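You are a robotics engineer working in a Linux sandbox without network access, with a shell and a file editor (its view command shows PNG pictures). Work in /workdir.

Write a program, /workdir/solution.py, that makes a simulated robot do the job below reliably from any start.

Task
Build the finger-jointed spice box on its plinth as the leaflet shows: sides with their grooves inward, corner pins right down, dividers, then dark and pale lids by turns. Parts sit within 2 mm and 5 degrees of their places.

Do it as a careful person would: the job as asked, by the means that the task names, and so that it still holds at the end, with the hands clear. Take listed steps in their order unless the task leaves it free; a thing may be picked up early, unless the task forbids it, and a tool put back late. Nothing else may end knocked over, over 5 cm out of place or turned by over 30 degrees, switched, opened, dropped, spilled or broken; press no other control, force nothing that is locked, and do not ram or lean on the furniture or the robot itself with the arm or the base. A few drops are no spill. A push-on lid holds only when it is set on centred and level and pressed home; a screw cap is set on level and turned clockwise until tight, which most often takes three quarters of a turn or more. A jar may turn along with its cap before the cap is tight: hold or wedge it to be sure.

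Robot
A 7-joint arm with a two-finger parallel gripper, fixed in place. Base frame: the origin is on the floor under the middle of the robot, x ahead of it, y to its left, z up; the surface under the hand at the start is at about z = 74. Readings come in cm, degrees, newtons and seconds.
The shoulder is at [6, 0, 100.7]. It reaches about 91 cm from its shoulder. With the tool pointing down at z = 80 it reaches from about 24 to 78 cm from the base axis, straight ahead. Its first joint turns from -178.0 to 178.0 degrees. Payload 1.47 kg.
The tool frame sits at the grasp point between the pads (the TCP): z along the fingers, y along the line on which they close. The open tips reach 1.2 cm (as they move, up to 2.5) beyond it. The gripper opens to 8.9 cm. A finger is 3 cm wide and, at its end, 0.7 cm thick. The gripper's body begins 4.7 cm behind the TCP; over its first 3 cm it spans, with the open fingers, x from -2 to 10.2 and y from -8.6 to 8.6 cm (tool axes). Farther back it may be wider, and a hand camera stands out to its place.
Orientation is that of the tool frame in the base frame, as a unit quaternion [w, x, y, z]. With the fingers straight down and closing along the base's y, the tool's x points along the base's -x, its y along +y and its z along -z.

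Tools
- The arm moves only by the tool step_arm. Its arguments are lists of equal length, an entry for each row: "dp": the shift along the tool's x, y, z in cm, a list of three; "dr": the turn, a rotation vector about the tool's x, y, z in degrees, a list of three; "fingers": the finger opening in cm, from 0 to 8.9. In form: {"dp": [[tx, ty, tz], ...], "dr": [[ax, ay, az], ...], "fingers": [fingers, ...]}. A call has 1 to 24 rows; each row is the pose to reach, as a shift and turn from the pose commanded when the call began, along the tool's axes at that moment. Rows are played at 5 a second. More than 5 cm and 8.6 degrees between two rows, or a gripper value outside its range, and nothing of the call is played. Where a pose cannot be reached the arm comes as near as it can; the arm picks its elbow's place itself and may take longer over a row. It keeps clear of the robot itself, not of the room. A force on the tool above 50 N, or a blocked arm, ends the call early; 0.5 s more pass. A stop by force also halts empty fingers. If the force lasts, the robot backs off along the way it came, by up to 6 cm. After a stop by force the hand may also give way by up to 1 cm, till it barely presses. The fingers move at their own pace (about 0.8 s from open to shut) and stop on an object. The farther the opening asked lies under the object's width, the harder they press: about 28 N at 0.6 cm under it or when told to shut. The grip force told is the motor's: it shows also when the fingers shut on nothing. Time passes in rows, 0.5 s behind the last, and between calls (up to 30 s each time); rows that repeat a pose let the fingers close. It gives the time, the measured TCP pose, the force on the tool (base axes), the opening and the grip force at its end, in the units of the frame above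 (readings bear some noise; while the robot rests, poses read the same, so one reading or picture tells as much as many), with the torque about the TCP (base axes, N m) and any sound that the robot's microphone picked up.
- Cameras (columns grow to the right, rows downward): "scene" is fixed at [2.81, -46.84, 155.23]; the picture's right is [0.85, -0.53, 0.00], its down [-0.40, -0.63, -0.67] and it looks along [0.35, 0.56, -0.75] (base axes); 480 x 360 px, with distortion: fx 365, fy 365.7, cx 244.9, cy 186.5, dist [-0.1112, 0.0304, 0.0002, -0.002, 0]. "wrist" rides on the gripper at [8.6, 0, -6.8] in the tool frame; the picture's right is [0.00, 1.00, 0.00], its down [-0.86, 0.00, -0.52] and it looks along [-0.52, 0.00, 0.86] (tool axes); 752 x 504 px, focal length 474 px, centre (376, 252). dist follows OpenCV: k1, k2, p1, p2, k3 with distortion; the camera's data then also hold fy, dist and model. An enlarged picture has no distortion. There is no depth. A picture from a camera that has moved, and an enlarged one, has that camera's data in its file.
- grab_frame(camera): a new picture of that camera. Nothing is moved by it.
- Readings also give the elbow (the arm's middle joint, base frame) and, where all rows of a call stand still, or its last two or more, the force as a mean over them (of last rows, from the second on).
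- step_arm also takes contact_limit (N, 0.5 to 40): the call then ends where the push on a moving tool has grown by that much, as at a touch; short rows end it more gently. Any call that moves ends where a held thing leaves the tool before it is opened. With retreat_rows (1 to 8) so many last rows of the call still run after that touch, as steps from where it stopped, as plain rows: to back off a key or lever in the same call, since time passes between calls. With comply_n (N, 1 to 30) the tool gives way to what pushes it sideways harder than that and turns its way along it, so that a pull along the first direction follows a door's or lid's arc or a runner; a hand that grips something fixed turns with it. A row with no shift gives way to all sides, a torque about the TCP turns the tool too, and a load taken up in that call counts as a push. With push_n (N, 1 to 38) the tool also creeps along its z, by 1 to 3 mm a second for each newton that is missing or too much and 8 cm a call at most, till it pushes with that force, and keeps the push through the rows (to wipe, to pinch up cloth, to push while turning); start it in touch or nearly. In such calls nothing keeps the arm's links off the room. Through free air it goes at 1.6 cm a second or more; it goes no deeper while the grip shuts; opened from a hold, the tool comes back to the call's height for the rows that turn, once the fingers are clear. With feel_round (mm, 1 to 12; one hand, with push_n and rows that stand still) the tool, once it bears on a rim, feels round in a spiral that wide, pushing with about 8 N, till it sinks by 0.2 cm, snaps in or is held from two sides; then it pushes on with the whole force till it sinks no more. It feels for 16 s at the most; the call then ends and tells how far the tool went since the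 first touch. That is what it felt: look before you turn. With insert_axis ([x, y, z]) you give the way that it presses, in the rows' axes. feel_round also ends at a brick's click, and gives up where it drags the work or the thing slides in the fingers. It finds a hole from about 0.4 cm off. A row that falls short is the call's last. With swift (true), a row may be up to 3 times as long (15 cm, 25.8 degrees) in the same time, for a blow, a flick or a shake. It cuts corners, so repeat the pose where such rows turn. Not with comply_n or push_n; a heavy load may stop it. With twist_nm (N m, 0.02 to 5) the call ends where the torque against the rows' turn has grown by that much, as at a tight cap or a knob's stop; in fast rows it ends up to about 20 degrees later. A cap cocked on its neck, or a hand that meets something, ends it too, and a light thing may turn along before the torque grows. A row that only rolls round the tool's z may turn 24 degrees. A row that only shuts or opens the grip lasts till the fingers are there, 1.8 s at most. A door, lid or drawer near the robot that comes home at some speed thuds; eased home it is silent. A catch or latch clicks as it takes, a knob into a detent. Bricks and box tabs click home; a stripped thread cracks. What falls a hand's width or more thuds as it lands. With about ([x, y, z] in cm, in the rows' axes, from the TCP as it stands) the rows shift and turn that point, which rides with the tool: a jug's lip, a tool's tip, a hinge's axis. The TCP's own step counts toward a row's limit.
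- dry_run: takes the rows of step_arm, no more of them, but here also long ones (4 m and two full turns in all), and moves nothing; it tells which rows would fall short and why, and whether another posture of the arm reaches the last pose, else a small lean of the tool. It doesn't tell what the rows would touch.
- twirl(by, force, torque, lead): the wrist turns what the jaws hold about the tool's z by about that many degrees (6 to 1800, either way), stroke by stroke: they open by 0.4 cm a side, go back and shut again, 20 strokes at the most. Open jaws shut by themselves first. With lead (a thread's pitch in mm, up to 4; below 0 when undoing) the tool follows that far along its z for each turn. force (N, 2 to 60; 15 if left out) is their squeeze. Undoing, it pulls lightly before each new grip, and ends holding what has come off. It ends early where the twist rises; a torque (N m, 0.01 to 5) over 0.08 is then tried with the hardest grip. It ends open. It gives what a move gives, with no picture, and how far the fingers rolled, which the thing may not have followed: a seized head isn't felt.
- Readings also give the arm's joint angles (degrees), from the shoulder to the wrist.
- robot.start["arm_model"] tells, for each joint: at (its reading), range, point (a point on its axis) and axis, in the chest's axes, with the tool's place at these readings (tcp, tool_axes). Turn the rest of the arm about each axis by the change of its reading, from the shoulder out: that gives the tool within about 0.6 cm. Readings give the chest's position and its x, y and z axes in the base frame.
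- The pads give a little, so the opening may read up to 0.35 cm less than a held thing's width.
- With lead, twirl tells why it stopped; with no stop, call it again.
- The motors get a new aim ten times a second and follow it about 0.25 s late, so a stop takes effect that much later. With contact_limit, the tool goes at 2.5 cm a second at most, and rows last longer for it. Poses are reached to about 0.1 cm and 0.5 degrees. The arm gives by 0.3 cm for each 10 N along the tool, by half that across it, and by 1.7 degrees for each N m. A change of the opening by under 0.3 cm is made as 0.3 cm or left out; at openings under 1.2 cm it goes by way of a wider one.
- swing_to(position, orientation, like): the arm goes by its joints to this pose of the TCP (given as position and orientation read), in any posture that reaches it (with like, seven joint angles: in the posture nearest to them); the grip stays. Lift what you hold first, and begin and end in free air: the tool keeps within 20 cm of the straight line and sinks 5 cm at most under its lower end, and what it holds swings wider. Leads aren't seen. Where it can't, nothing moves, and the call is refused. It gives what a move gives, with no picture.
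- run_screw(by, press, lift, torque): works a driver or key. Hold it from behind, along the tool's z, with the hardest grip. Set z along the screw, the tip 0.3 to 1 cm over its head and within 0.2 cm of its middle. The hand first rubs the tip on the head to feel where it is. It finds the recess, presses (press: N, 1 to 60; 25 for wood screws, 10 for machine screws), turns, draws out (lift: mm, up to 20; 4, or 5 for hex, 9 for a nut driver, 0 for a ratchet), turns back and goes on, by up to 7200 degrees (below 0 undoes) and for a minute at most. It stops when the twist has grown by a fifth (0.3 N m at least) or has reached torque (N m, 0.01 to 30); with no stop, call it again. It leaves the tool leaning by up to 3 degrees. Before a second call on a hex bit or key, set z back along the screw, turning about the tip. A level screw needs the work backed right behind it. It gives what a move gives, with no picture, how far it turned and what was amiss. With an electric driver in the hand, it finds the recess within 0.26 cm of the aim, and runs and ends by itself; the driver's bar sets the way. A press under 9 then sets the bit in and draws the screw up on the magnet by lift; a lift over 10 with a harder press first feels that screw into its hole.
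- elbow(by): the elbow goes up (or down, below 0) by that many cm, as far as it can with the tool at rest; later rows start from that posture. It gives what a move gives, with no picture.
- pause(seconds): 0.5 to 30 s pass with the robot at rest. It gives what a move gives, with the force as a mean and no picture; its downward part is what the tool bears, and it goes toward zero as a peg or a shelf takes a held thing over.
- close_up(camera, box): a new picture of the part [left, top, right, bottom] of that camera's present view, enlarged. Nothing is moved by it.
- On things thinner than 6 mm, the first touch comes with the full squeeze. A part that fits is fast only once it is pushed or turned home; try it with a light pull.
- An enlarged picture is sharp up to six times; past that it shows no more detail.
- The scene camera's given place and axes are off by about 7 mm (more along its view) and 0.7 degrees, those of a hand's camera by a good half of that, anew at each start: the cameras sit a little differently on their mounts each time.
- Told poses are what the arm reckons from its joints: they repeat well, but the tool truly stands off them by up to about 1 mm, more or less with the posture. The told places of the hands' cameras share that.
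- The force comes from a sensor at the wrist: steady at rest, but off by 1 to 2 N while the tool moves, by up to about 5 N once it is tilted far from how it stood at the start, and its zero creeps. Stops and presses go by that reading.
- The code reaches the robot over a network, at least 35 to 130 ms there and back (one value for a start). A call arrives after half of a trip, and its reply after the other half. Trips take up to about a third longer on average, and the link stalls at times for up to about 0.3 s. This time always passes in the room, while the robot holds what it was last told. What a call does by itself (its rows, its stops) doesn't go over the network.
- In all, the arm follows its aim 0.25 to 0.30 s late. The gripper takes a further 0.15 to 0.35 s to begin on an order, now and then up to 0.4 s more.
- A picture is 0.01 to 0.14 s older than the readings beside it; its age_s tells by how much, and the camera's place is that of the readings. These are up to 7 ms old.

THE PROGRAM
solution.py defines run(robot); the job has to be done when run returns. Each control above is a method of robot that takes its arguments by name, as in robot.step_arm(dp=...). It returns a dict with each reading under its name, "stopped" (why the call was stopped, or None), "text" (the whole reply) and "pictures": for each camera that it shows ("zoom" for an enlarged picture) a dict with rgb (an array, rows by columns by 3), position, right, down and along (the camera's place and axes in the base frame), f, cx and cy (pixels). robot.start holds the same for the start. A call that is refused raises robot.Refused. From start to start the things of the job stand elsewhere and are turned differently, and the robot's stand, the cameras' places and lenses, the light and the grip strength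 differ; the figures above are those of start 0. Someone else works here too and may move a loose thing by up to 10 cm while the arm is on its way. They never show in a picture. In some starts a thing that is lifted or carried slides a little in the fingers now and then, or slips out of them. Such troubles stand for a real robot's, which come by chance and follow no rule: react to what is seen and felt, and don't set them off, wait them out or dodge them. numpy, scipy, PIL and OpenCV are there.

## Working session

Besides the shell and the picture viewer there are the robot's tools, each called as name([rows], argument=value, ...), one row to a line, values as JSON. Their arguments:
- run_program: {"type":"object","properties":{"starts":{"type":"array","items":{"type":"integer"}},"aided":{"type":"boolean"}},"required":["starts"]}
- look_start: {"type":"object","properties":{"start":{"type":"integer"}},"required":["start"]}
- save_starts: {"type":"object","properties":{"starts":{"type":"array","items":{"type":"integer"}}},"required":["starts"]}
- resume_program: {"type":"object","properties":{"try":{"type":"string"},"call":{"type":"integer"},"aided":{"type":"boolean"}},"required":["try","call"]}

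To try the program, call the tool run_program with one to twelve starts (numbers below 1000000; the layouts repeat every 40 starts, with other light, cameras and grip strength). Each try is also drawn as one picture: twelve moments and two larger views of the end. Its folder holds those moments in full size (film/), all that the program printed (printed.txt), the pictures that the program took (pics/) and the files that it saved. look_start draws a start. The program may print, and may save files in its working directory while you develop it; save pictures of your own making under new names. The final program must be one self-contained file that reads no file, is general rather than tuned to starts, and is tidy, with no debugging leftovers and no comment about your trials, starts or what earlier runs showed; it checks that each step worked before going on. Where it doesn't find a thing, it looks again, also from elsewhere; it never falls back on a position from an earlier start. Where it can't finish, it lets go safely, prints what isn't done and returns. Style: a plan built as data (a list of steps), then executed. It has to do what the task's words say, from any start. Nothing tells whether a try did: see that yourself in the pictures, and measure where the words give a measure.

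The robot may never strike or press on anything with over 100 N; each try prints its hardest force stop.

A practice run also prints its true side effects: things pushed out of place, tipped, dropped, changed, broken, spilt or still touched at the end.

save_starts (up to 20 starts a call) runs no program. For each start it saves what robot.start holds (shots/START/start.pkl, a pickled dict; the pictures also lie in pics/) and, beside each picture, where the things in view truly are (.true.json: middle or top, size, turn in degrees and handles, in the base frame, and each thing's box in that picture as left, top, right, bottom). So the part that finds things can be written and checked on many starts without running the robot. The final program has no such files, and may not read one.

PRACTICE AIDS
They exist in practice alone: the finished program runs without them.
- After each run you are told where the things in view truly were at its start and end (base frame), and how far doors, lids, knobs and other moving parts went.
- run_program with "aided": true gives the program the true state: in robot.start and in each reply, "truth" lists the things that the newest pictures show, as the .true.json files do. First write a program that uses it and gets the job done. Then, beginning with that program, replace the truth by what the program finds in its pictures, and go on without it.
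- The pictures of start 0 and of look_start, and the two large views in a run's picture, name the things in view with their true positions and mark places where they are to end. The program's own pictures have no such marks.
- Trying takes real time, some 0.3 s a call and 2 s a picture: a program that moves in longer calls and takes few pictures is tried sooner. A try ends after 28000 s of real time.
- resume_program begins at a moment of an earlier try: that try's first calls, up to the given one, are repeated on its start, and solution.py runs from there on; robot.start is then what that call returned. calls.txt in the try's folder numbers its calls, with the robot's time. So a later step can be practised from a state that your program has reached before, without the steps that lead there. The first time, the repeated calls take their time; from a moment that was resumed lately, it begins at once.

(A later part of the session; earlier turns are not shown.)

```bash
cd /workdir && ls -la . src src_v1 && wc -l src/*.py && cat src/a_geom.py src/b_shapes.py
```

```text
.:
total 176
drwxr-xr-x  8 agent agent  4096 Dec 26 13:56 .
drwxr-xr-x 22 root  root   4096 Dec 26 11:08 ..
-rw-r--r--  1 agent agent  3375 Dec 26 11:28 base.py
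-rw-r--r--  1 agent agent   991 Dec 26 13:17 build.py
-rw-r--r--  1 agent agent  2650 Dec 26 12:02 dev.py
-rw-r--r--  1 agent agent  1504 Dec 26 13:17 devtail.py
-rwxr-xr-x  1 agent agent   215 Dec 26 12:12 lg.sh
-rw-r--r--  1 agent agent   522 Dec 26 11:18 mont.py
drwxr-xr-x  2 agent agent  4096 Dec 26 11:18 pics
-rw-r--r--  1 agent agent   667 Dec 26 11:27 pk.py
-rw-r--r--  1 agent agent  2542 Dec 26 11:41 prof.py
-rw-r--r--  1 agent agent   190 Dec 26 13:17 resumetail.py
drwxr-xr-x 23 agent agent  4096 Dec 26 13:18 runs
drwxr-xr-x 42 agent agent  4096 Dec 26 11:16 shots
-rw-r--r--  1 agent agent   248 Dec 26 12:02 show.py
-rw-r--r--  1 agent agent 56845 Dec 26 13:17 solution.py
drwxr-xr-x  2 agent agent  4096 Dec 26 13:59 src
drwxr-xr-x  2 agent agent  4096 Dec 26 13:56 src_v1
drwxr-xr-x  3 agent agent  4096 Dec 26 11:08 start0
-rw-r--r--  1 agent agent  1032 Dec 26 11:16 summ.py
-rw-r--r--  1 agent agent  1345 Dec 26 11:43 t1.py
-rw-r--r--  1 agent agent   323 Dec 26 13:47 t10.py
-rw-r--r--  1 agent agent   925 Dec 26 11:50 t2.py
-rw-r--r--  1 agent agent  1650 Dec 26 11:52 t3.py
-rw-r--r--  1 agent agent   794 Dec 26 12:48 t4.py
-rw-r--r--  1 agent agent   545 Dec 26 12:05 t5.py
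-rw-r--r--  1 agent agent   649 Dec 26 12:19 t6.py
-rw-r--r--  1 agent agent   698 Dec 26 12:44 t7.py
-rw-r--r--  1 agent agent  1284 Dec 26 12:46 t8.py
-rw-r--r--  1 agent agent   525 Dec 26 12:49 t9.py
-rw-r--r--  1 agent agent   219 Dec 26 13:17 tdump.py

src:
total 88
drwxr-xr-x 2 agent agent  4096 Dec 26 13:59 .
drwxr-xr-x 8 agent agent  4096 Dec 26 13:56 ..
-rw-r--r-- 1 agent agent  2093 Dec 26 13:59 a_geom.py
-rw-r--r-- 1 agent agent 10202 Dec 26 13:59 b_shapes.py
-rw-r--r-- 1 agent agent 11369 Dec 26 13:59 c_fit.py
-rw-r--r-- 1 agent agent 10164 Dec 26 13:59 d_find.py
-rw-r--r-- 1 agent agent  5576 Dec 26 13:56 e_arm.py
-rw-r--r-- 1 agent agent  6156 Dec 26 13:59 f_grasp.py
-rw-r--r-- 1 agent agent 21093 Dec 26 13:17 h_job.py

src_v1:
total 76
drwxr-xr-x 2 agent agent  4096 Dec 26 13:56 .
drwxr-xr-x 8 agent agent  4096 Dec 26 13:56 ..
-rw-r--r-- 1 agent agent  1890 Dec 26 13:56 a_geom.py
-rw-r--r-- 1 agent agent  8818 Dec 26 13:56 b_shapes.py
-rw-r--r-- 1 agent agent 10432 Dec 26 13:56 c_fit.py
-rw-r--r-- 1 agent agent  5993 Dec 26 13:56 d_find.py
-rw-r--r-- 1 agent agent  7115 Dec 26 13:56 e_arm.py
-rw-r--r-- 1 agent agent 21093 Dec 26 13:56 f_job.py
   76 src/a_geom.py
  230 src/b_shapes.py
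  217 src/c_fit.py
  182 src/d_find.py
  124 src/e_arm.py
  128 src/f_grasp.py
  411 src/h_job.py
 1368 total
"""Builds the finger-jointed spice box: sides, corner pins, dividers and lids.

Every part is found by fitting a model of its edges to pictures of the hand camera, measured
again in the fingers, put in by feel and checked by sight. Lengths are in cm, angles in degrees.
"""
import itertools
import math
from collections import Counter
from dataclasses import dataclass, field
from functools import cache, cached_property

import cv2
import numpy as np
from scipy import ndimage
from scipy.spatial.transform import Rotation

UP = np.array([0.0, 0.0, 1.0])


# ---------------------------------------------------------------- poses

def turn(rotvec):
    return Rotation.from_rotvec(rotvec, degrees=True).as_matrix()


def rotvec(matrix):
    return Rotation.from_matrix(matrix).as_rotvec(degrees=True)


def wrap(angle):
    return (angle + 180.0) % 360.0 - 180.0


def heading(vector):
    return math.degrees(math.atan2(vector[1], vector[0]))


def unit(v):
    return v / np.maximum(np.linalg.norm(v, axis=-1, keepdims=True), 1e-9)


class Pose:
    """A rigid frame: origin p, and axes in the columns of R."""

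    def __init__(self, p=(0, 0, 0), R=np.eye(3)):
        self.p, self.R = np.array(p, float), np.array(R, float)

    @classmethod
    def flat(cls, x, y, z, yaw=0.0):
        return cls((x, y, z), turn((0, 0, yaw)))

    def __matmul__(self, other):
        return Pose(self.p + self.R @ other.p, self.R @ other.R)

    def __call__(self, points):
        return np.asarray(points, float) @ self.R.T + self.p

    @property
    def inv(self):
        return Pose(-self.R.T @ self.p, self.R.T)

    @property
    def yaw(self):
        return heading(self.R[:, 0])

    def shifted(self, by):
        return Pose(self.p + by, self.R)

    def about(self, point):
        """The same turn, made about this point and not about the origin."""
        return Pose(point - self.R @ point, self.R)

    def offset_from(self, other):
        """Shift and turn that lead from other to this pose, in other's axes."""
        step = other.inv @ self
        return step.p, rotvec(step.R)


# ---------------------------------------------------------------- what the things look like

COLOURS = {                                  # lit from above, in shade, and with glare
    "mat": ((90, 140, 140), (52, 82, 82), (130, 180, 180)),
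    "dark": ((42, 43, 46), (18, 16, 14), (66, 68, 78)),
    "walnut": ((131, 106, 87), (95, 76, 62), (160, 132, 111)),
    "pine": ((221, 198, 162), (150, 125, 96), (240, 236, 230)),
    "beech": ((240, 185, 130), (105, 72, 44), (170, 122, 80)),
    "brass": ((131, 107, 39), (60, 50, 20), (170, 140, 60)),
    "blue": ((106, 140, 182), (72, 87, 100), (150, 175, 205)),
}
MATERIALS = list(COLOURS)
PALETTE = np.array(list(COLOURS.values()), float)
EDGE, HOLE, FLANK = range(3)
CHAMFER = 0.06


def block(x, y, z):
    """A box from three ranges; a single number stands for a range about zero."""
    spans = [(-s / 2, s / 2) if np.isscalar(s) else s for s in (x, y, z)]
    return np.array(spans, float).T


def surface(box, spacing=1.5):
    """Points spread over the faces of a box."""
    axes = [np.linspace(a, b, 2 + int((b - a) / spacing)) for a, b in box.T]
    points = np.array(list(itertools.product(*axes)))
    return points[np.isclose(points[:, None], box).any((1, 2))]


class Shape:
    """Solid boxes, which hide things, and points along the edges, which are looked for in pictures.

    An edge point is a row of: place, direction, the normals of its two faces, radius, kind, material.
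    """

    def __init__(self):
        self.boxes, self.box_material, self.edges = np.zeros((0, 2, 3)), np.zeros(0, int), np.zeros((0, 15))

    def _edges(self, place, along, a, b, radius, kind, material):
        columns = [np.broadcast_to(v, place.shape) for v in (place, along, a, b)]
        tail = np.broadcast_to([radius, kind, MATERIALS.index(material)], (len(place), 3))
        self.edges = np.vstack([self.edges, np.hstack(columns + [tail])])

    def solid(self, material, boxes):
        self.boxes = np.concatenate([self.boxes, boxes])
        self.box_material = np.append(self.box_material, [MATERIALS.index(material)] * len(boxes))
        return self

    @cached_property
    def corners(self):
        return np.array(list(itertools.product(*zip(self.boxes.min((0, 1)), self.boxes.max((0, 1))))))

    @cached_property
    def middle(self):
        return self.corners.mean(0)

    @cached_property
    def size(self):
        return np.ptp(self.corners, axis=0)

    def contains(self, points):
        inside = (points[:, None] > self.boxes[:, 0]) & (points[:, None] < self.boxes[:, 1])
        return inside.all(2).any(1)

    def board(self, material, boxes, chamfer=CHAMFER, spacing=0.25):
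        """Boxes that join to one piece, with the outer edges of that piece."""
        self.solid(material, boxes)
        axes = np.eye(3)
        for box, k, i, j in itertools.product(boxes, range(3), (0, 1), (0, 1)):
            u, v, length = (k + 1) % 3, (k + 2) % 3, box[1, k] - box[0, k]
            count = max(4, round(length / spacing))
            place = np.zeros((count, 3))
            place[:, k] = box[0, k] + length * (np.arange(count) + 1) / (count + 1)
            place[:, u], place[:, v] = box[i, u], box[j, v]
            a, b = axes[u] * (2 * i - 1), axes[v] * (2 * j - 1)
            covered = [self.contains(place + 0.01 * d) for d in (a + b, a - b, b - a)]
            self._edges(place[~np.any(covered, 0)], axes[k], a, b, chamfer, EDGE, material)
        return self

    def _ring(self, centre, radius, count):
        angle = np.arange(count) * 2 * np.pi / count
        out = np.column_stack([np.cos(angle), np.sin(angle), np.zeros(count)])
        return np.array(centre) + radius * out, np.cross(UP, out), out

    def holes(self, material, centres, radius):
        for centre in centres:
            place, along, out = self._ring(centre, radius, 24)
            self._edges(place, along, UP, -out, 0.0, HOLE, material)
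        return self

    def rod(self, material, radius, low, high, chamfer=0.0, rims=(1,)):
        """An upright cylinder on the shape's axis; rims tells which of its ends are free."""
        self.solid(material, [block(1.6 * radius, 1.6 * radius, (low, high))])
        z = np.arange(low + 0.2, high - 0.15, 0.25)
        for side in (-1, 1):
            self._edges(z[:, None] * UP, side * UP, UP, UP, radius, FLANK, material)
        for end in rims:
            place, along, out = self._ring((0, 0, high if end > 0 else low), radius, 32)
            self._edges(place, along, end * UP, out, chamfer, EDGE, material)
        return self


WALL, HEIGHT, PLY = 1.4, 6.0, 0.5            # thickness and height of a side, thickness of a divider
LENGTH, WIDTH, BAY = 24.3, 13.2, 5.5         # the box from outside, and the pitch of its bays
GROOVE, GROOVE_DEPTH, JOINT_DEPTH, BORE = 0.62, 0.4, 1.44, 0.362
FLOOR, LEDGE = 0.5, 2.2                      # the raised floor over the ledge, the ledge over the bench
CORNER = np.array([LENGTH - WALL, WIDTH - WALL]) / 2
CORNERS = [(sx * CORNER[0], sy * CORNER[1]) for sx in (1, -1) for sy in (1, -1)]
CROSSINGS = (-BAY, 0.0, BAY)
PIN_LENGTH, PIN_HEAD = 8.5, 1.6
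LID_TOP, LID_PLUG, KNOB_TOP = 1.3, 0.6, 3.3


def between(half, cuts):
    """The stretches of a length that remain between grooves or slots."""
    marks = [-half] + [c + s * GROOVE / 2 for c in cuts for s in (-1, 1)] + [half]
    return list(zip(marks[::2], marks[1::2]))


def side_shape(length, grooves, fingers):
    """x runs along a side, y points out of its grooved face, z up from its foot."""
    half, back = length / 2 - JOINT_DEPTH, WALL / 2 - GROOVE_DEPTH
    boxes = [block(2 * half, (-WALL / 2, back), (0, HEIGHT))]
    boxes += [block(span, (back, WALL / 2), (0, HEIGHT)) for span in between(half, grooves)]
    boxes += [block(span, WALL, z) for z in fingers for span in ((half, length / 2), (-length / 2, -half))]
    bores = [(s * (length - WALL) / 2, 0, fingers[-1][1]) for s in (-1, 1)]
    return Shape().board("pine", boxes).holes("pine", bores, BORE)


def divider_shape(length, height, slots, slotted, whole):
    boxes = [block(length, PLY, whole)] + [block(span, PLY, slotted) for span in between(length / 2, slots)]
    return Shape().board("beech", boxes)


def pin_shape():
    neck = PIN_LENGTH - PIN_HEAD
    shape = Shape().rod("brass", 0.11, 0, 0.3, rims=(-1,)).rod("brass", 0.285, 0.45, neck, rims=())
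    return shape.rod("brass", 0.55, neck, PIN_LENGTH - 0.12, rims=(-1,)).rod("brass", 0.43, PIN_LENGTH - 0.12, PIN_LENGTH)


def lid_shape(material):
    shape = Shape().board(material, [block(10.8, 5.4, (LID_PLUG, LID_TOP))], 0.08)
    shape.solid(material, [block(10.16, 4.76, (0, LID_PLUG))])
    return shape.rod("beech", 0.8, LID_TOP, KNOB_TOP, 0.15)


def plinth_shape():
    """The origin lies on the ledge that the sides stand on, x runs along the box."""
    shape = Shape().board("dark", [block(30.03, 18.98, (-LEDGE, -0.88))], 0.0, 0.5)
    shape.board("walnut", [block(25.5, 14.4, (-0.88, 0))], spacing=0.5)
    shape.edges = shape.edges[shape.edges[:, [8, 11]].max(1) > 0.5]
    shape.solid("walnut", [block(21.4, 10.3, (0, FLOOR))])
    return shape.holes("walnut", [(x, y, 0) for x, y in CORNERS], BORE)


def leaflet_shape():
    """The room that the leaning leaflet takes up; the origin is the middle of its foot edge."""
    steps = np.arange(0, 27, 3.0)
    return Shape().solid("pine", [block(43.0, (-20.0, -z / 2), (z, z + 3)) for z in steps])


def hand_shape(width):
    """The fingers at this opening, a little oversize, in the tool's frame."""
    tip = finger_tip(width) + 0.1
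    tiers = ((3.2, 0.85, tip), (2.6, 1.7, tip - 0.7), (3.2, 3.0, tip - 3.6))
    return Shape().solid("dark", [block(across, sorted((s * width / 2, s * (width / 2 + thick))), (-4.7, end))
                                  for across, thick, end in tiers for s in (-1, 1)])


def finger_tip(width):
    return 2.55 - 1.35 * (max(width - 1.5, 0.0) / 7.4) ** 2


SHAPES = {
    "long side": side_shape(LENGTH, CROSSINGS, ((0, 1.16), (2.44, 3.56), (4.84, HEIGHT))),
    "short side": side_shape(WIDTH, (0.0,), ((1.24, 2.36), (3.64, 4.76))),
    "long divider": divider_shape(22.1, 4.7, CROSSINGS, (2.3, 4.7), (0, 2.3)),
    "cross divider": divider_shape(11.0, 5.5, (0.0,), (0, 2.4), (2.4, 5.5)),
    "pin": pin_shape(),
    "dark lid": lid_shape("walnut"),
    "pale lid": lid_shape("pine"),
    "plinth": plinth_shape(),
    "leaflet": leaflet_shape(),
    "bench": Shape().solid("mat", [block(400.0, 400.0, (-10.0, 0.0))]),
    "rack": Shape().solid("dark", [block(27.0, 5.7, (-0.4, 1.4))]),         # a stand's share for one part
    "small rack": Shape().solid("dark", [block(13.2, 4.8, (-0.4, 1.4))]),
    "pin block": Shape().solid("dark", [block(4.2, 4.2, (-0.6, 3.0))]),
    "mat": Shape(),
    "robot": Shape().solid("pine", [block(15.0, 15.0, (-30.0, 8.0))]),
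}


@dataclass(eq=False)
class Body:
    kind: str
    pose: Pose
    shape: Shape = None
    riders: list = field(default_factory=list)      # the bodies that move with it
    stand: "Body" = None                            # where a part stood at first

    def __post_init__(self):
        self.shape = self.shape or SHAPES[self.kind]

    def put(self, pose):
        for rider in self.riders:
            rider.pose = pose @ self.pose.inv @ rider.pose
        self.pose = pose

    @property
    def middle(self):
        return self.pose(self.shape.middle)

    def distance_from(self, pose):
        """How far its farthest corner is from where it would be at that pose."""
        return np.linalg.norm(self.pose(self.shape.corners) - pose(self.shape.corners), axis=1).max()


def clearance(points, bodies):
    """The least distance from the points to the bodies, if that is small; below zero inside them."""
    least = 9.0
    for body in bodies:
        local = (points - body.pose.p) @ body.pose.R
        local = local[(np.abs(local - body.shape.middle) < body.shape.size / 2 + 3).all(1), None]
        if len(local):
            outside = np.maximum(body.shape.boxes[:, 0] - local, local - body.shape.boxes[:, 1])
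            least = (np.linalg.norm(np.maximum(outside, 0), axis=2) + np.minimum(outside.max(2), 0)).min(initial=least)
    return least
```

```bash
cd /workdir && cat src/c_fit.py
```

```text
# ---------------------------------------------------------------- fitting models to pictures

def camera_of(picture):
    axes = np.column_stack([picture[k] for k in ("right", "down", "along")])
    return Pose(picture["position"], Rotation.from_matrix(axes).as_matrix())


class View:
    """A picture of the hand camera, with the tool's pose and opening at that moment."""

    def __init__(self, picture, tool, width, mount):
        self.rgb = picture["rgb"]
        self.smooth = cv2.GaussianBlur(self.rgb.astype(np.float32), (0, 0), 0.7)
        self.f, self.centre = picture["f"], np.array([picture["cx"], picture["cy"]]) - 0.5
        self.told, self.tool, self.mount = camera_of(picture), tool, mount
        self.hand = Body("hand", tool, hand_shape(width))

    @cached_property
    def materials(self):
        """For each pixel the material nearest in colour, taking the mat as the white balance."""
        colour = self.smooth + 8.0
        red, green, blue = np.moveaxis(colour, -1, 0)
        teal = (green > 1.25 * red) & (blue < 1.15 * green) & (green > 50)
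        if teal.mean() < 0.03:
            return np.full(teal.shape, -1)
        expected = np.minimum((PALETTE + 8.0) * np.median(colour[teal], 0) / (PALETTE[0, 0] + 8.0), 260.0)
        weights = np.array([[1, -1, 0], [0, -1, 1], [0, 0.22, 0]], np.float32).T
        features, samples = np.log(colour) @ weights, np.log(expected.reshape(-1, 3)) @ weights
        return (np.square(samples).sum(1) - 2 * features @ samples.T).argmin(-1) // PALETTE.shape[1]

    @property
    def camera(self):
        return self.told @ self.mount.pose

    def project(self, points):
        local = self.camera.inv(points)
        return self.centre + self.f * local[..., :2] / np.maximum(local[..., 2:], 0.1)

    def shows(self, pixels, margin=0):
        size = np.array(self.rgb.shape[1::-1])
        return ((pixels >= margin) & (pixels < size - 1 - margin)).all(-1)

    def colours(self, pixels):
        grid = pixels.reshape(-1, pixels.shape[-2], 2).astype(np.float32)
        found = cv2.remap(self.smooth, grid, None, cv2.INTER_LINEAR, borderMode=cv2.BORDER_REPLICATE)
        return found.reshape(pixels.shape[:-1] + (3,))


def cast(origin, targets, bodies):
    """For rays from origin through targets: the distance to the first body hit, and its material."""
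    rays = unit(targets - origin)
    nearest, material = np.full(len(rays), np.inf), np.zeros(len(rays), int)
    for body in bodies:
        middle = body.middle - origin
        near = np.nonzero(middle @ middle - (rays @ middle) ** 2 < body.shape.size @ body.shape.size / 4)[0]
        if not len(near):
            continue
        local = rays[near] @ body.pose.R
        local[np.abs(local) < 1e-9] = 1e-9
        t = (body.shape.boxes - body.pose.inv(origin))[None] / local[:, None, None]
        enter, leave = t.min(2).max(2), t.max(2).min(2)
        enter[(enter > leave) | (enter < 0)] = np.inf
        first = enter.min(1)
        closer = first < nearest[near]
        nearest[near[closer]] = first[closer]
        material[near[closer]] = body.shape.box_material[enter.argmin(1)[closer]]
    return nearest, material


@dataclass
class Outline:
    """The edge points of a body that one view shows, and where the picture has them."""
    body: Body
    view: View
    local: np.ndarray       # in the body's frame
    normal: np.ndarray      # in the picture, away from the body
    contrast: np.ndarray    # the change of colour to expect along the normal
    weight: np.ndarray
    lengthwise: np.ndarray  # whether the edge runs along the body
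    seen: np.ndarray = None
    found: np.ndarray = None

    def pixels(self):
        return self.view.project(self.body.pose(self.local))

    def search(self, reach):
        """Looks for each edge within reach pixels along its normal."""
        steps = np.arange(-reach - 1.5, reach + 1.6, 0.5)
        start, along = self.pixels(), self.normal[:, ::-1] * (1, -1)
        lines = start[:, None] + steps[:, None] * self.normal[:, None]
        colours = sum(self.view.colours(lines + k * along[:, None]) for k in (-1, 0, 1)) / 3
        profile = np.einsum("nsc,nc->ns", colours, self.contrast)
        slope, steps = (profile[:, 3:] - profile[:, :-3]) / 1.5, steps[:-3] + 0.75
        mid = slope[:, 1:-1]
        peaks = np.where((mid >= slope[:, :-2]) & (mid > slope[:, 2:]), mid, 0)
        best = (peaks * np.exp(-0.5 * (steps[1:-1] / reach) ** 2)).argmax(1)
        rows = np.arange(len(best))
        before, top, after = (slope[rows, best + k] for k in range(3))
        shift = steps[best + 1] + 0.25 * (before - after) / np.minimum(before - 2 * top + after, -1e-6)
        self.found = peaks[rows, best] > 3.0
        self.seen = start + np.where(self.found, shift, 0)[:, None] * self.normal

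    def misses(self):
        return ((self.seen - self.pixels()) * self.normal).sum(1)


def outline(body, view, scene):
    """Works out which edges of a body show in a view, and against what."""
    e, eye = body.shape.edges, view.camera.p
    place, along, a, b = e[:, 0:3], e[:, 3:6], e[:, 6:9], e[:, 9:12]
    radius, kind, material = e[:, 12:13], e[:, 13], e[:, 14].astype(int)
    ray = unit(place - body.pose.inv(eye))
    face_a, face_b = -(ray * a).sum(1), -(ray * b).sum(1)
    crease = (face_a > 0) & (face_b > 0) & (kind != FLANK)
    up = body.pose.R[2]
    top_a, top_b = (a @ up > 0.7) & (face_a > 0.2), (b @ up > 0.7) & (face_b > 0.2)
    keep = np.where(crease | (kind == HOLE), top_a | top_b, (face_a > 0) | (face_b > 0)) | (kind == FLANK)
    out = unit(np.cross(along, ray))
    away = np.where(crease[:, None], np.where(top_a[:, None], b, a), a + b)
    out[(kind != FLANK) & ((out * away).sum(1) < 0)] *= -1
    inset = np.where(((out * a).sum(1) < (out * b).sum(1))[:, None], a, b)
    inset = np.where(crease[:, None], (a + b) / 2, inset)
    local = np.where((kind == FLANK)[:, None], place + radius * out, place - radius * inset)
    keep &= np.linalg.norm(np.cross(along, ray), axis=1) > 0.25
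    keep &= view.shows(view.project(body.pose(local)), 4)
    local, out, along, kind, material, crease = (v[keep] for v in (local, out, along, kind, material, crease))

    points, out = body.pose(local), out @ body.pose.R.T
    depth = np.linalg.norm(points - eye, axis=1)
    others = [other for other in scene if other is not body] + [view.hand]
    gap = out * (0.04 + 2.5 * depth[:, None] / view.f)
    behind, backdrop = cast(eye, points + gap, others + [body])
    hidden = cast(eye, points + 0.3 * gap, [body])[0] < depth - 0.6
    for probe in (points + gap, points - gap):
        hidden |= cast(eye, probe, others)[0] < depth - 0.25
    alike = crease | (kind == HOLE) | (backdrop == material)
    on_top = (top_a | top_b)[keep] & (kind != FLANK)
    contrast, shadow = PALETTE[backdrop, 0] - PALETTE[material, 1 - on_top], unit(PALETTE[backdrop, 0])
    darkening = (unit(contrast) * shadow).sum(1)
    by_hue = (backdrop == 0) & (darkening > 0) & (darkening < 0.92)     # else a shadow would pass for the edge
    contrast = unit(contrast) - shadow * (darkening * by_hue)[:, None]
    contrast[alike] = -1
    weight = np.where(kind == HOLE, 1.0, np.where(alike, on_top * np.where(crease, 0.3, 0.8), 1.0))
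    pixels = view.project(points)
    tangent = unit(view.project(points + 0.01 * along @ body.pose.R.T) - pixels)
    normal = tangent[:, ::-1] * (1, -1)
    normal[((view.project(points + 0.01 * out) - pixels) * normal).sum(1) < 0] *= -1
    lengthwise = np.abs(along[:, body.shape.size.argmax()]) > 0.99
    use = ~hidden & (weight > 0) & ~(crease & (material == MATERIALS.index("dark")))
    return Outline(body, view, local[use], normal[use], unit(contrast[use]), weight[use], lengthwise[use])


def jacobian(line, frame):
    """How far the outline's points move along their normals as frame shifts and turns about itself."""
    camera, points = line.view.camera, line.body.pose(line.local)
    c = camera.inv(points)
    slope = np.column_stack([line.normal, -(line.normal * c[:, :2]).sum(1) / c[:, 2]]) * line.view.f / c[:, 2:]
    slope = slope @ camera.R.T @ frame.R
    return np.hstack([slope, np.radians(np.cross(frame.inv(points), slope))])


def fit(free, views, scene=(), reaches=(8, 5, 3, 2)):
    """Moves the free bodies till their edges lie on those in the views.

    free maps a body (or the camera's mount) to how far it may be off along and about its own axes.
    Returns, for each body, the share of its edges that the pictures confirm.
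    """
    bodies = list(free)
    shown = list(dict.fromkeys(b for body in bodies for b in [body] + body.riders if len(b.shape.boxes)))
    scene = list(dict.fromkeys(shown + list(scene)))
    priors = [body.pose for body in bodies]
    stiffness = np.concatenate([1 / np.maximum(free[body], 1e-4) ** 2 for body in bodies])
    for reach in reaches:
        lines = [outline(body, view, scene) for body in shown if len(body.shape.edges) for view in views]
        lines = [line for line in lines if len(line.local)]
        for line in lines:
            line.search(reach)
        for scale in (reach / 2, reach / 3, reach / 4):
            strayed = np.concatenate([np.concatenate(b.pose.offset_from(p)) for b, p in zip(bodies, priors)])
            matrix, pull = np.diag(stiffness), -stiffness * strayed
            for line in lines:
                miss, rows = line.misses(), np.zeros((len(line.local), len(stiffness)))
                for k, body in enumerate(bodies):
                    if line.body is body or line.body in body.riders:
                        rows[:, 6 * k:6 * k + 6] = jacobian(line, body.pose)
                    elif body.kind == "mount":
                        rows[:, 6 * k:6 * k + 6] = -jacobian(line, line.view.camera)
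                weight = line.weight * line.found / (1 + (miss / scale) ** 2) ** 2
                matrix += rows.T @ (rows * weight[:, None])
                pull += rows.T @ (weight * miss)
            for body, step in zip(bodies, np.linalg.solve(matrix, pull).reshape(-1, 6)):
                body.put(body.pose @ Pose(step[:3], turn(step[3:])))
    return {body: confirmed([line for line in lines if line.body is body]) for body in shown}


def confirmed(lines):
    """The share of a body's edges that were found in place; edges along it and across it count alike."""
    if not lines:
        return 0.0
    weight = np.concatenate([line.weight for line in lines])
    lengthwise = np.concatenate([line.lengthwise for line in lines])
    good = weight * np.concatenate([line.found & (np.abs(line.misses()) < 1.5) for line in lines])
    groups = [(good[group].sum(), weight[group].sum()) for group in (lengthwise, ~lengthwise)]
    return sum(g / max(w, 5.0) for g, w in groups) / max(sum(min(w / 5.0, 1.0) for _, w in groups), 1.0)


def refit(part, frame, freedom, starts, views, scene, reaches=(14, 8, 5, 3, 2)):
    """Fits a part that moves with frame, from several shifts of it. Returns the best support and pose."""
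    results = []
    for shift in starts:
        copy = Body(part.kind, part.pose)
        carrier = Body("frame", frame, Shape(), riders=[copy])
        carrier.put(frame.shifted(shift))
        results.append((fit({carrier: freedom}, views, [b for b in scene if b is not part], reaches)[copy], copy.pose))
    return max(results, key=lambda result: result[0])
```

```bash
cd /workdir && cat src/d_find.py
```

```text
# ---------------------------------------------------------------- finding things from scratch

CELL, MAP_CELLS = 0.25, 340
PROOF = {"pin": 0.35}           # the share of its edges that a thing must show, where it is not the usual one


def spot(view, z, patches, turns, count):
    """The best places on the level z for a pattern of (material, length, width, weight, y) patches."""
    camera = view.camera
    middle = camera.p + camera.R[:, 2] * (z - camera.p[2]) / min(camera.R[2, 2], -0.5)
    ticks = (np.arange(MAP_CELLS) - MAP_CELLS // 2) * CELL
    grid = middle * (1, 1, 0) + np.stack(np.broadcast_arrays(ticks, ticks[:, None], z), -1)
    pixels = np.clip(view.project(grid), -9, 9999).astype(np.float32)
    maps = {material: cv2.remap((view.materials == MATERIALS.index(material)).astype(np.float32),
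                                pixels, None, cv2.INTER_LINEAR) for material, *_ in patches}
    half = math.ceil(max(math.hypot(p[1], p[2] + 2 * abs(p[4])) for p in patches) / 2 / CELL) + 1
    span = np.arange(-half, half + 1) * CELL
    scores = np.zeros((len(turns), MAP_CELLS, MAP_CELLS), np.float32)
    for score, yaw in zip(scores, np.radians(turns)):
        u = span * math.cos(yaw) + span[:, None] * math.sin(yaw)
        v = span[:, None] * math.cos(yaw) - span * math.sin(yaw)
        for name, seen in maps.items():
            kernel = np.zeros(u.shape, np.float32)
            for material, length, width, weight, y in patches:
                if material == name:
                    inside = np.clip(0.5 + np.minimum(length / 2 - np.abs(u), width / 2 - np.abs(v - y)) / CELL, 0, 1)
                    kernel += weight * inside / inside.sum()
            score += cv2.filter2D(seen, -1, kernel, borderType=cv2.BORDER_CONSTANT)
    best = scores.max(0)
    rows, columns = np.nonzero((best == ndimage.maximum_filter(best, 9)) & (best > 0.35))
    order = np.argsort(-best[rows, columns])[:count]
    return [Pose.flat(*grid[r, c], turns[scores[:, r, c].argmax()]) for r, c in zip(rows[order], columns[order])]


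def face(material, length, width, rim=1.5):
    """The pattern of a rectangle of one material that ends where it should."""
    share = length * width / ((length + 2 * rim) * (width + 2 * rim))
    return [(material, length, width, 1 / (1 - share), 0), (material, length + 2 * rim, width + 2 * rim, -1 / (1 - share), 0)]


@dataclass
class Look:
    """One way in which a thing shows from above."""
    patches: list
    top: float              # the height of the pattern over the bench
    below: Pose             # the thing's frame, from the middle of the pattern
    turn_step: float
    stand: str              # what it stands in or on


def upright(material, length, width, height, foot, turn_step, stand="mat"):
    return Look(face(material, length, width), foot + height, Pose((0, 0, -height)), turn_step, stand)


LOOKS = {
    "plinth": [upright("walnut", 25.5, 14.4, 0.0, LEDGE, 3)],
    "long side": [upright("pine", LENGTH, WALL, HEIGHT, 0.4, 2, "rack")],
    "short side": [upright("pine", 12.4, WALL, HEIGHT, 0.4, 3, "rack")],
    "long divider": [upright("beech", 22.1, PLY, 4.7, 0.4, 1.5, "rack")],
    "cross divider": [upright("beech", 11.0, PLY, 5.5, 0.4, 3, "small rack")],
    "pin": [upright("brass", 1.0, 1.0, PIN_LENGTH, 0.6, 180, "pin block")],
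    "dark lid": [upright("walnut", 10.8, 5.4, LID_TOP, 0.0, 4)],
    "pale lid": [upright("pine", 10.8, 5.4, LID_TOP, 0.0, 4)],
}
LEAFLET_FOOT = [("pine", 42.0, 1.2, 3.0, -1.0), ("pine", 50.0, 1.2, -3.0, -1.0), ("mat", 42.0, 2.0, 0.5, 1.5)]


def sightings(kind, view, bench, known, count):
    """Up to count things of this kind that the view shows whole, apart from the known ones."""
    found, eye = [], view.camera.p
    for look in LOOKS[kind]:
        for pose in spot(view, bench + look.top, look.patches, np.arange(0, 180, look.turn_step), 16):
            if len(found) == count:
                break
            probes = pose([(x, y, 0) for x in (-0.7, 0, 0.7) for y in (-0.8, -0.4, 0, 0.4, 0.8)])
            if cast(eye, probes, list(known) + found)[0].min() < np.linalg.norm(pose.p - eye) + 1.5:
                continue
            tries = {}
            for aside in (0.0, -0.6, 0.6):
                body = Body(kind, pose @ Pose((0, aside, 0)) @ look.below)
                body.stand = Body(look.stand, body.pose)
                body.riders = [body.stand]
                tries[body] = fit({body: (1, 1, 0.1, 0, 0, 3)}, [view], known, (9, 5, 3, 2))[body]
                body.riders = []
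            body = max(tries, key=tries.get)
            corners = body.pose(body.shape.corners * (0.85, 0.85, 1))
            whole = view.shows(view.project(corners)).all() and np.isinf(cast(eye, corners, [view.hand])[0]).all()
            if whole and tries[body] > PROOF.get(kind, 0.78):
                found.append(body)
    return found


def face_grooves(side, view):
    """Turns the model of a side about if its grooves, which show as dark notches, are on the other face."""
    grooves = CROSSINGS if side.kind == "long side" else (0.0,)
    pixels = view.project(side.pose([[(x, y, HEIGHT) for x in grooves] for y in (0.5, -0.5)]))
    front, back = view.colours(pixels).sum(2)[:, view.shows(pixels).all(0)]
    if front.sum() > back.sum():
        side.pose = side.pose @ Pose.flat(0, 0, 0, 180)


# ---------------------------------------------------------------- finding a part in any attitude

ANY_WAY = (0.5, 0.5, 0.5, 5, 5, 5)


class Clues:
    """Where a view shows a material that no known body accounts for (1), and where it does not (-1)."""
    COARSE = 4

    def __init__(self, view, material, scene):
        self.view, (height, width) = view, view.materials.shape
        pixels = np.mgrid[1.5:height:self.COARSE, 1.5:width:self.COARSE][::-1].transpose(1, 2, 0)
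        targets = self.point(pixels.reshape(-1, 2), 1.0)
        depth, known = (v.reshape(pixels.shape[:2]) for v in cast(view.camera.p, targets, scene + [view.hand]))
        printed = cast(view.camera.p, targets, [b for b in scene if b.kind in ("leaflet", "robot")])[0]
        unclear = ndimage.binary_dilation((known == material) | np.isfinite(printed).reshape(known.shape))
        self.depth, unclear = (v.repeat(self.COARSE, 0).repeat(self.COARSE, 1)[:height, :width] for v in (depth, unclear))
        self.sign = np.where(unclear, 0, np.where(view.materials == material, 1, -1)).astype(np.float32)

    def point(self, pixels, depth):
        rays = np.column_stack([(pixels - self.view.centre) / self.view.f, np.ones(len(pixels))])
        return self.view.camera(rays * depth)

    def patches(self, z, least):
        """The places on the level z of the patches that are bigger than least, the biggest first."""
        mask = cv2.morphologyEx((self.sign > 0).astype(np.uint8), cv2.MORPH_OPEN, np.ones((3, 3)))
        _, _, stats, middles = cv2.connectedComponentsWithStats(mask)
        eye, areas = self.view.camera.p, stats[1:, cv2.CC_STAT_AREA]
        rays = self.point(middles[1:], 1.0) - eye
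        places = eye + rays * (z - eye[2]) / rays[:, 2:]
        return [places[k] for k in np.argsort(-areas) if areas[k] * ((eye[2] - z) / self.view.f) ** 2 > least]

    def agreement(self, points, normals, areas):
        """For each row of surface points, the area that shows on the material less the area that shows off it."""
        rays = points - self.view.camera.p.astype(np.float32)
        distance = np.linalg.norm(rays, axis=-1)
        pixels = self.view.project(points)
        u, v = np.moveaxis(np.clip(pixels + 0.5, 0, np.array(self.sign.shape[::-1]) - 1).astype(int), -1, 0)
        sign = np.where(self.view.shows(pixels) & (distance < self.depth[v, u] + 0.7), self.sign[v, u], -0.1)
        return (sign * np.maximum(-(rays * normals).sum(-1) / distance, 0)) @ areas


def skin(shape, count=120):
    """Points spread at random over a shape's surface, from its middle, with their normals and areas."""
    chance, sizes = np.random.default_rng(0), shape.boxes[:, 1] - shape.boxes[:, 0]
    faces = sizes.prod(1, keepdims=True) / sizes
    box, axis = np.divmod(chance.choice(faces.size, 20 * count, p=faces.ravel() / faces.sum()), 3)
    share, side = chance.random((len(box), 3)), chance.integers(2, size=len(box))
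    share[np.arange(len(box)), axis] = side
    points, normals = shape.boxes[box, 0] + share * sizes[box], np.eye(3)[axis] * (2 * side[:, None] - 1)
    outer = np.nonzero(~shape.contains(points + 0.01 * normals))[0]
    area = 2 * faces.sum() * len(outer) / len(box)
    return points[outer[:count]] - shape.middle, normals[outer[:count]], np.full(count, area / count)


def rough_pose(shape, clues, place, seed):
    """The pose near a place at which a shape best fills the patches that the views show."""
    chance, (points, normals, areas) = np.random.default_rng(seed), skin(shape)
    middles = place + chance.normal(size=(6000, 3)) * np.minimum(shape.size.max() / 5, 2.5)
    turns = Rotation.random(len(middles), random_state=seed)
    for spread in np.geomspace(1.0, 0.06, 14):
        axes = turns.as_matrix().transpose(0, 2, 1)
        placed, facing = middles[:, None] + points @ axes, normals @ axes
        order = np.argsort(-sum(clue.agreement(placed, facing, areas) for clue in clues))
        parents = np.tile(order[:40], 15)
        noise = chance.normal(size=(len(parents), 6)) * spread * chance.random((len(parents), 1))
        noise[:40] = 0
        middles = middles[parents] + 1.2 * noise[:, :3]
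        turns = turns[parents] * Rotation.from_rotvec(noise[:, 3:] * np.where(shape.size < shape.size.max(), 0.25, 0.7))
    return Pose(middles[0] - turns[0].apply(shape.middle), turns[0].as_matrix())


def exact_pose(part, pose, views, scene):
    """Fits a part's edges from a rough pose, each way up. Returns the best support and pose."""
    results = []
    for flip in np.vstack([np.zeros(3), 180 * np.eye(3)]):
        trial = Body(part.kind, pose @ Pose(R=turn(flip)).about(part.shape.middle))
        results.append(refit(trial, Pose(trial.middle), ANY_WAY, [np.zeros(3)], views, scene, (12, 8, 5, 3, 2)))
    return max(results, key=lambda result: result[0])
```

```bash
cd /workdir && cat src/e_arm.py src/f_grasp.py
```

```text
# ---------------------------------------------------------------- the arm

SHOULDER = np.array([6.0, 0.0, 100.7])
WRIST_BACK, WRIST_ASIDE, ARM_SPAN = 24.7, 7.6, 64.9
DOWN = np.diag([-1.0, 1.0, -1.0])
WIDE_OPEN = 8.9
GIVE = np.array([0.015, 0.015, 0.03])       # cm for each newton along the tool's axes
PLUMB = -31.0                               # the lean at which the hand camera looks straight down


class Trouble(Exception):
    """Something did not go as it should; the step is taken up again."""


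def pointing(yaw, lean=0.0):
    """The tool's axes when the camera looks along yaw; a lean below zero lifts the camera."""
    return turn((0, 0, yaw)) @ turn((0, -lean, 0)) @ DOWN


def bearing(pose):
    """The hand's yaw from the arm's direction. The last joint has its stop near 0 and 360."""
    return (heading(pose.R[:, 1]) - 90 - heading(pose.p - SHOULDER)) % 360


def spare_reach(pose):
    axis = pose.R[:, 2]
    wrist = pose.p - WRIST_BACK * axis - SHOULDER
    return ARM_SPAN - math.hypot(wrist @ axis, np.linalg.norm(np.cross(wrist, axis)) - WRIST_ASIDE)


def path(start, end, stride):
    """Poses along a straight line; the hand turns the way that keeps the last joint off its stop."""
    def state(pose):
        level = turn((0, 0, 90 - heading(pose.R[:, 1]))) @ pose.R @ DOWN
        return np.concatenate([pose.p, [bearing(pose)], rotvec(level)])

    first, last = state(start), state(end)
    for count in itertools.count(max(1, math.ceil(np.linalg.norm(end.p - start.p) / stride))):
        poses = [Pose(s[:3], turn((0, 0, s[3] + heading(s[:3] - SHOULDER))) @ turn(s[4:]) @ DOWN)
                 for s in np.linspace(first, last, count + 1)]
        if all(np.trace(a.R.T @ b.R) > 1 + 2 * math.cos(math.radians(8)) for a, b in zip(poses, poses[1:])):
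            return poses[1:]


class Arm:
    """Moves the tool in the base frame, and keeps track of the pose that is commanded."""

    def __init__(self, robot):
        self.robot, self.state = robot, robot.start
        self.aim, self.opening = self.tool, WIDE_OPEN
        self.mount, self.seats = Body("mount", Pose(), Shape()), []

    @property
    def tool(self):
        w, x, y, z = self.state["orientation"]
        return Pose(self.state["position"], Rotation.from_quat((x, y, z, w)).as_matrix())

    @property
    def width(self):
        return self.state["width"]

    @property
    def force(self):
        return np.array(self.state["contact_force"])

    def play(self, poses, **options):
        """Runs through the poses. Returns whether a touch ended it early."""
        for first in range(0, len(poses), 24):
            rows, before = poses[first:first + 24], self.force
            shifts, turns = zip(*(pose.offset_from(self.aim) for pose in rows))
            self.state = self.robot.step_arm(dp=np.array(shifts).tolist(), dr=np.array(turns).tolist(),
                                             fingers=[self.opening] * len(rows), **options)
            if "sound" in self.state["text"] or "heard" in self.state["text"]: log("  SOUND", self.state["text"][-200:])  #D
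            if self.state["stopped"]: log("  STOP", self.state["stopped"][:40], self.force, self.width)  #D
            if "as much as was asked" in (self.state["stopped"] or ""):
                way, tool = unit(rows[-1].p - self.aim.p), self.tool
                pushed = tool.p - tool.R @ (GIVE * (tool.R.T @ (self.force - before)))
                self.aim = self.aim.shifted(way * ((pushed - self.aim.p) @ way))
                return True
            if self.state["stopped"] or "out of reach" in self.state["text"]:
                self.aim = self.tool
                raise Trouble(self.state["stopped"] or "a pose was out of reach")
            self.aim = rows[-1]
        return False

    def move(self, *stops, stride=4.5):
        poses = [self.aim]
        for stop in stops:
            poses += path(poses[-1], stop, stride)
        self.play(poses[1:] + poses[-1:] * 2)

    def feel(self, goal, stride, limit=5.0):
        """Goes straight toward goal. Returns whether it touched something on the way."""
        return self.play(path(self.aim, goal, stride), contact_limit=limit)

    def grip(self, opening):
        self.opening = min(opening, WIDE_OPEN)
        self.play([self.aim])

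    def swing(self, pose):
        """Goes to pose in the posture with the elbow up if it can, which also renews the commanded pose."""
        x, y, z, w = Rotation.from_matrix(pose.R).as_quat()
        like = [heading(pose.p - SHOULDER), 0, 0, 110, 0, 70, 180 - bearing(pose)]
        try:
            self.state = self.robot.swing_to(position=pose.p.tolist(), orientation=[w, x, y, z], like=like)
            self.aim = self.tool if self.state["stopped"] else pose
            log("  swing", self.state["joint angles"], self.state["stopped"], (self.tool.p - pose.p))  #D
        except self.robot.Refused:
            log("  SWING REFUSED", self.state["joint angles"])  #D
            pass
        self.move(pose)

    def look(self):
        """A view from the hand camera, whose told place is steadier than the tool's own reading."""
        picture = self.robot.grab_frame(camera="wrist")["pictures"]["wrist"]
        self.seats.append(self.tool.inv @ camera_of(picture))
        return View(picture, camera_of(picture) @ self.seat.inv, self.width, self.mount)

    @property
    def seat(self):
        """The camera's told place on the tool."""
        return Pose(np.mean([s.p for s in self.seats], 0), Rotation.from_matrix([s.R for s in self.seats]).mean().as_matrix())


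# ---------------------------------------------------------------- grasps

FINGER = 3.0                # the width of a finger
PLAY = 1.2                  # how much wider than a part the fingers open
STAND_OFF = 4.0             # how far from a grasp the last look is taken
HOPELESS = 100.0            # the cost of what cannot be done


@cache
def hand_points(width):
    """Points on the hand's body and on its fingers, in the tool's frame."""
    blocks = ((4.0, 13.0 + width / 2, (-7.7, -2.5)), (7.6, 11.0, (-15.0, -5.5)), ((-6.5, -3.8), 5.0, (-13.0, -7.5)),
              ((6.8, 10.6), 4.0, (-9.0, -4.7)), (11.0, 11.0, (-30.0, -15.0)))
    return (np.vstack([surface(block(*ranges), 2.5) for ranges in blocks]),
            np.vstack([surface(box, 0.7) for box in hand_shape(width).boxes[:4]]))


@dataclass
class Grasp:
    pose: Pose              # the tool, in the part's frame
    width: float
    cost: float

    def effort(self, pose, obstacles):
        """How awkward this grasp is on a part at that pose: for tilt, reach, the last joint and room."""
        tool = pose @ self.pose
        tilt, roll = math.degrees(math.acos(min(-tool.R[2, 2], 1))), abs(math.degrees(math.asin(tool.R[2, 1] * 0.999)))
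        joint = 180 - abs(bearing(tool) - 180)
        if tilt > 66 or roll > 42 or joint < 10:
            return HOPELESS
        raised = tool.shifted(12 * UP)
        reach = min(spare_reach(tool), spare_reach(raised))
        if reach < 0.5:
            return HOPELESS
        body, fingers = hand_points(self.width + PLAY)
        room = min(clearance(np.vstack([tool(body), raised(body)]), obstacles), 2.5 + 5 * clearance(tool(fingers), obstacles))
        if room < 0.3:
            return HOPELESS
        return (5 * max(3 - reach, 0) + max(60 - joint, 0) ** 2 / 150 + (180 - joint) / 200
                + 3 * max(2.5 - room, 0) ** 2 + (tilt / 30) ** 2 + (roll / 15) ** 2)


@dataclass
class Ridge:
    """A stretch of a part that the fingers can straddle. Its frame has x along it and z out of the part."""
    frame: Pose
    width: float            # between the pads
    depth: float            # how far down over it the fingers go
    half: float = 0.0       # how far along it they may sit

    def grasps(self, shape, leans, turns, shares=(0.0,)):
        for lean, yaw, shift in itertools.product(leans, turns, {self.half * share for share in shares}):
            axes = pointing(yaw, lean)
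            sunk = self.depth - FINGER / 2 * abs(math.sin(math.radians(lean)))
            tips = np.array([shift, 0, -sunk / 2]) - axes[:, 2] * sunk / 2 / axes[2, 2]
            pose = self.frame @ Pose(tips - finger_tip(self.width) * axes[:, 2], axes)
            if clearance(pose(hand_points(self.width)[0]), [Body("part", Pose(), shape)]) > 0:
                yield Grasp(pose, self.width, abs(lean) / 10 + abs(shift) / 2)


def board_ridges(length, thickness, height):
    """A board's top edge and foot edge, and its two faces."""
    def frame(roll, out):
        return Pose(UP * height / 2, turn((roll, 0, 0))) @ Pose(UP * out)

    return ([Ridge(frame(roll, height / 2), thickness, 2.4, length / 2 - 2.5) for roll in (0, 180)]
            + [Ridge(frame(roll, thickness / 2), height, thickness - 0.08, length / 2 - 2.5) for roll in (90, -90)])


@dataclass
class Handling:
    """How a kind of part is held and put in."""
    ridges: list            # it is put in by the first one
    turns: tuple            # the ways that the hand may stand to that one
    twins: list             # the turns about its middle that leave it looking the same
    entry: float            # how far over its seat it may first touch
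    guide: str = None       # the kind of part that it is lined up with
    home: float = 1.3       # from this far over its seat it is let go and pressed home
    lowest: float = -1.2    # how far the fingers may take it
    freedom: tuple = (0, 0.05, 0, 0, 0, 0)      # what the camera can tell of how it lies in the fingers


def side_handling(length, guide):
    return Handling(board_ridges(length - 2 * JOINT_DEPTH, WALL, HEIGHT), (0, 180), [(0, 0, 0), (0, 180, 0)], HEIGHT, guide,
                    freedom=(0.04, 0.05, 0.04, 0.05, 0.2, 0.1))


HALF_TURN = [(0, 0, 0), (0, 0, 180)]
PIN_RIDGES = [Ridge(Pose(UP * PIN_LENGTH), 1.1, 1.3), Ridge(Pose((0.55, 0, 7.7), turn((0, 90, 0))), 1.1, 1.02)]
LID_RIDGES = [Ridge(Pose(UP * KNOB_TOP), 1.6, 1.7), Ridge(Pose(R=turn((180, 0, 0))), 5.4, 1.4, 3.0)]
LID = Handling(LID_RIDGES, tuple(range(0, 360, 15)), HALF_TURN, LID_TOP, "long side", 0.3, freedom=(0.04, 0.05, 0.04, 0.05, 0.2, 3))
HANDLING = {
    "long side": side_handling(LENGTH, None),
    "short side": side_handling(WIDTH, "long side"),
    "pin": Handling(PIN_RIDGES, tuple(range(0, 360, 30)), [(0, 0, a) for a in range(0, 360, 30)], PIN_LENGTH - PIN_HEAD, "long side"),
    "long divider": Handling(board_ridges(22.1, PLY, 4.7), (0, 180), HALF_TURN, HEIGHT - FLOOR, "short side"),
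    "cross divider": Handling(board_ridges(11.0, PLY, 5.5), (0, 180), HALF_TURN, HEIGHT - FLOOR, "long side", 2.0, 1.85),
    "dark lid": LID,
    "pale lid": LID,
}


def twins(kind, pose):
    return [pose @ Pose(R=turn(twin)).about(SHAPES[kind].middle) for twin in HANDLING[kind].twins]


@cache
def seating_grasps(kind):
    return list(HANDLING[kind].ridges[0].grasps(SHAPES[kind], (0, -10, -20, -30, -40), HANDLING[kind].turns))


@cache
def all_grasps(kind):
    return [grasp for ridge in HANDLING[kind].ridges
            for grasp in ridge.grasps(SHAPES[kind], range(-60, 61, 15), (0, 180), (0, -0.5, 0.5, -1, 1))]


def on_end(kind, stand):
    """The poses in which a part can stand on one end in a slot, to be taken by another face."""
    shape, poses = SHAPES[kind], []
    roll, middle = (90, (0, 0, LID_TOP / 2)) if kind.endswith("lid") else (0, shape.middle)
    spare = (stand.shape.size[0] - 2.2) / 2 - 3.5
    for end, yaw, x in itertools.product((-90, 90), (0, 180), (-spare, 0, spare)):
        axes = turn((0, 0, yaw)) @ turn((0, end, 0)) @ turn((roll, 0, 0))
        poses.append(stand.pose @ Pose((x, 0, shape.size[0] / 2), axes) @ Pose(-np.array(middle)))
    return poses
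```

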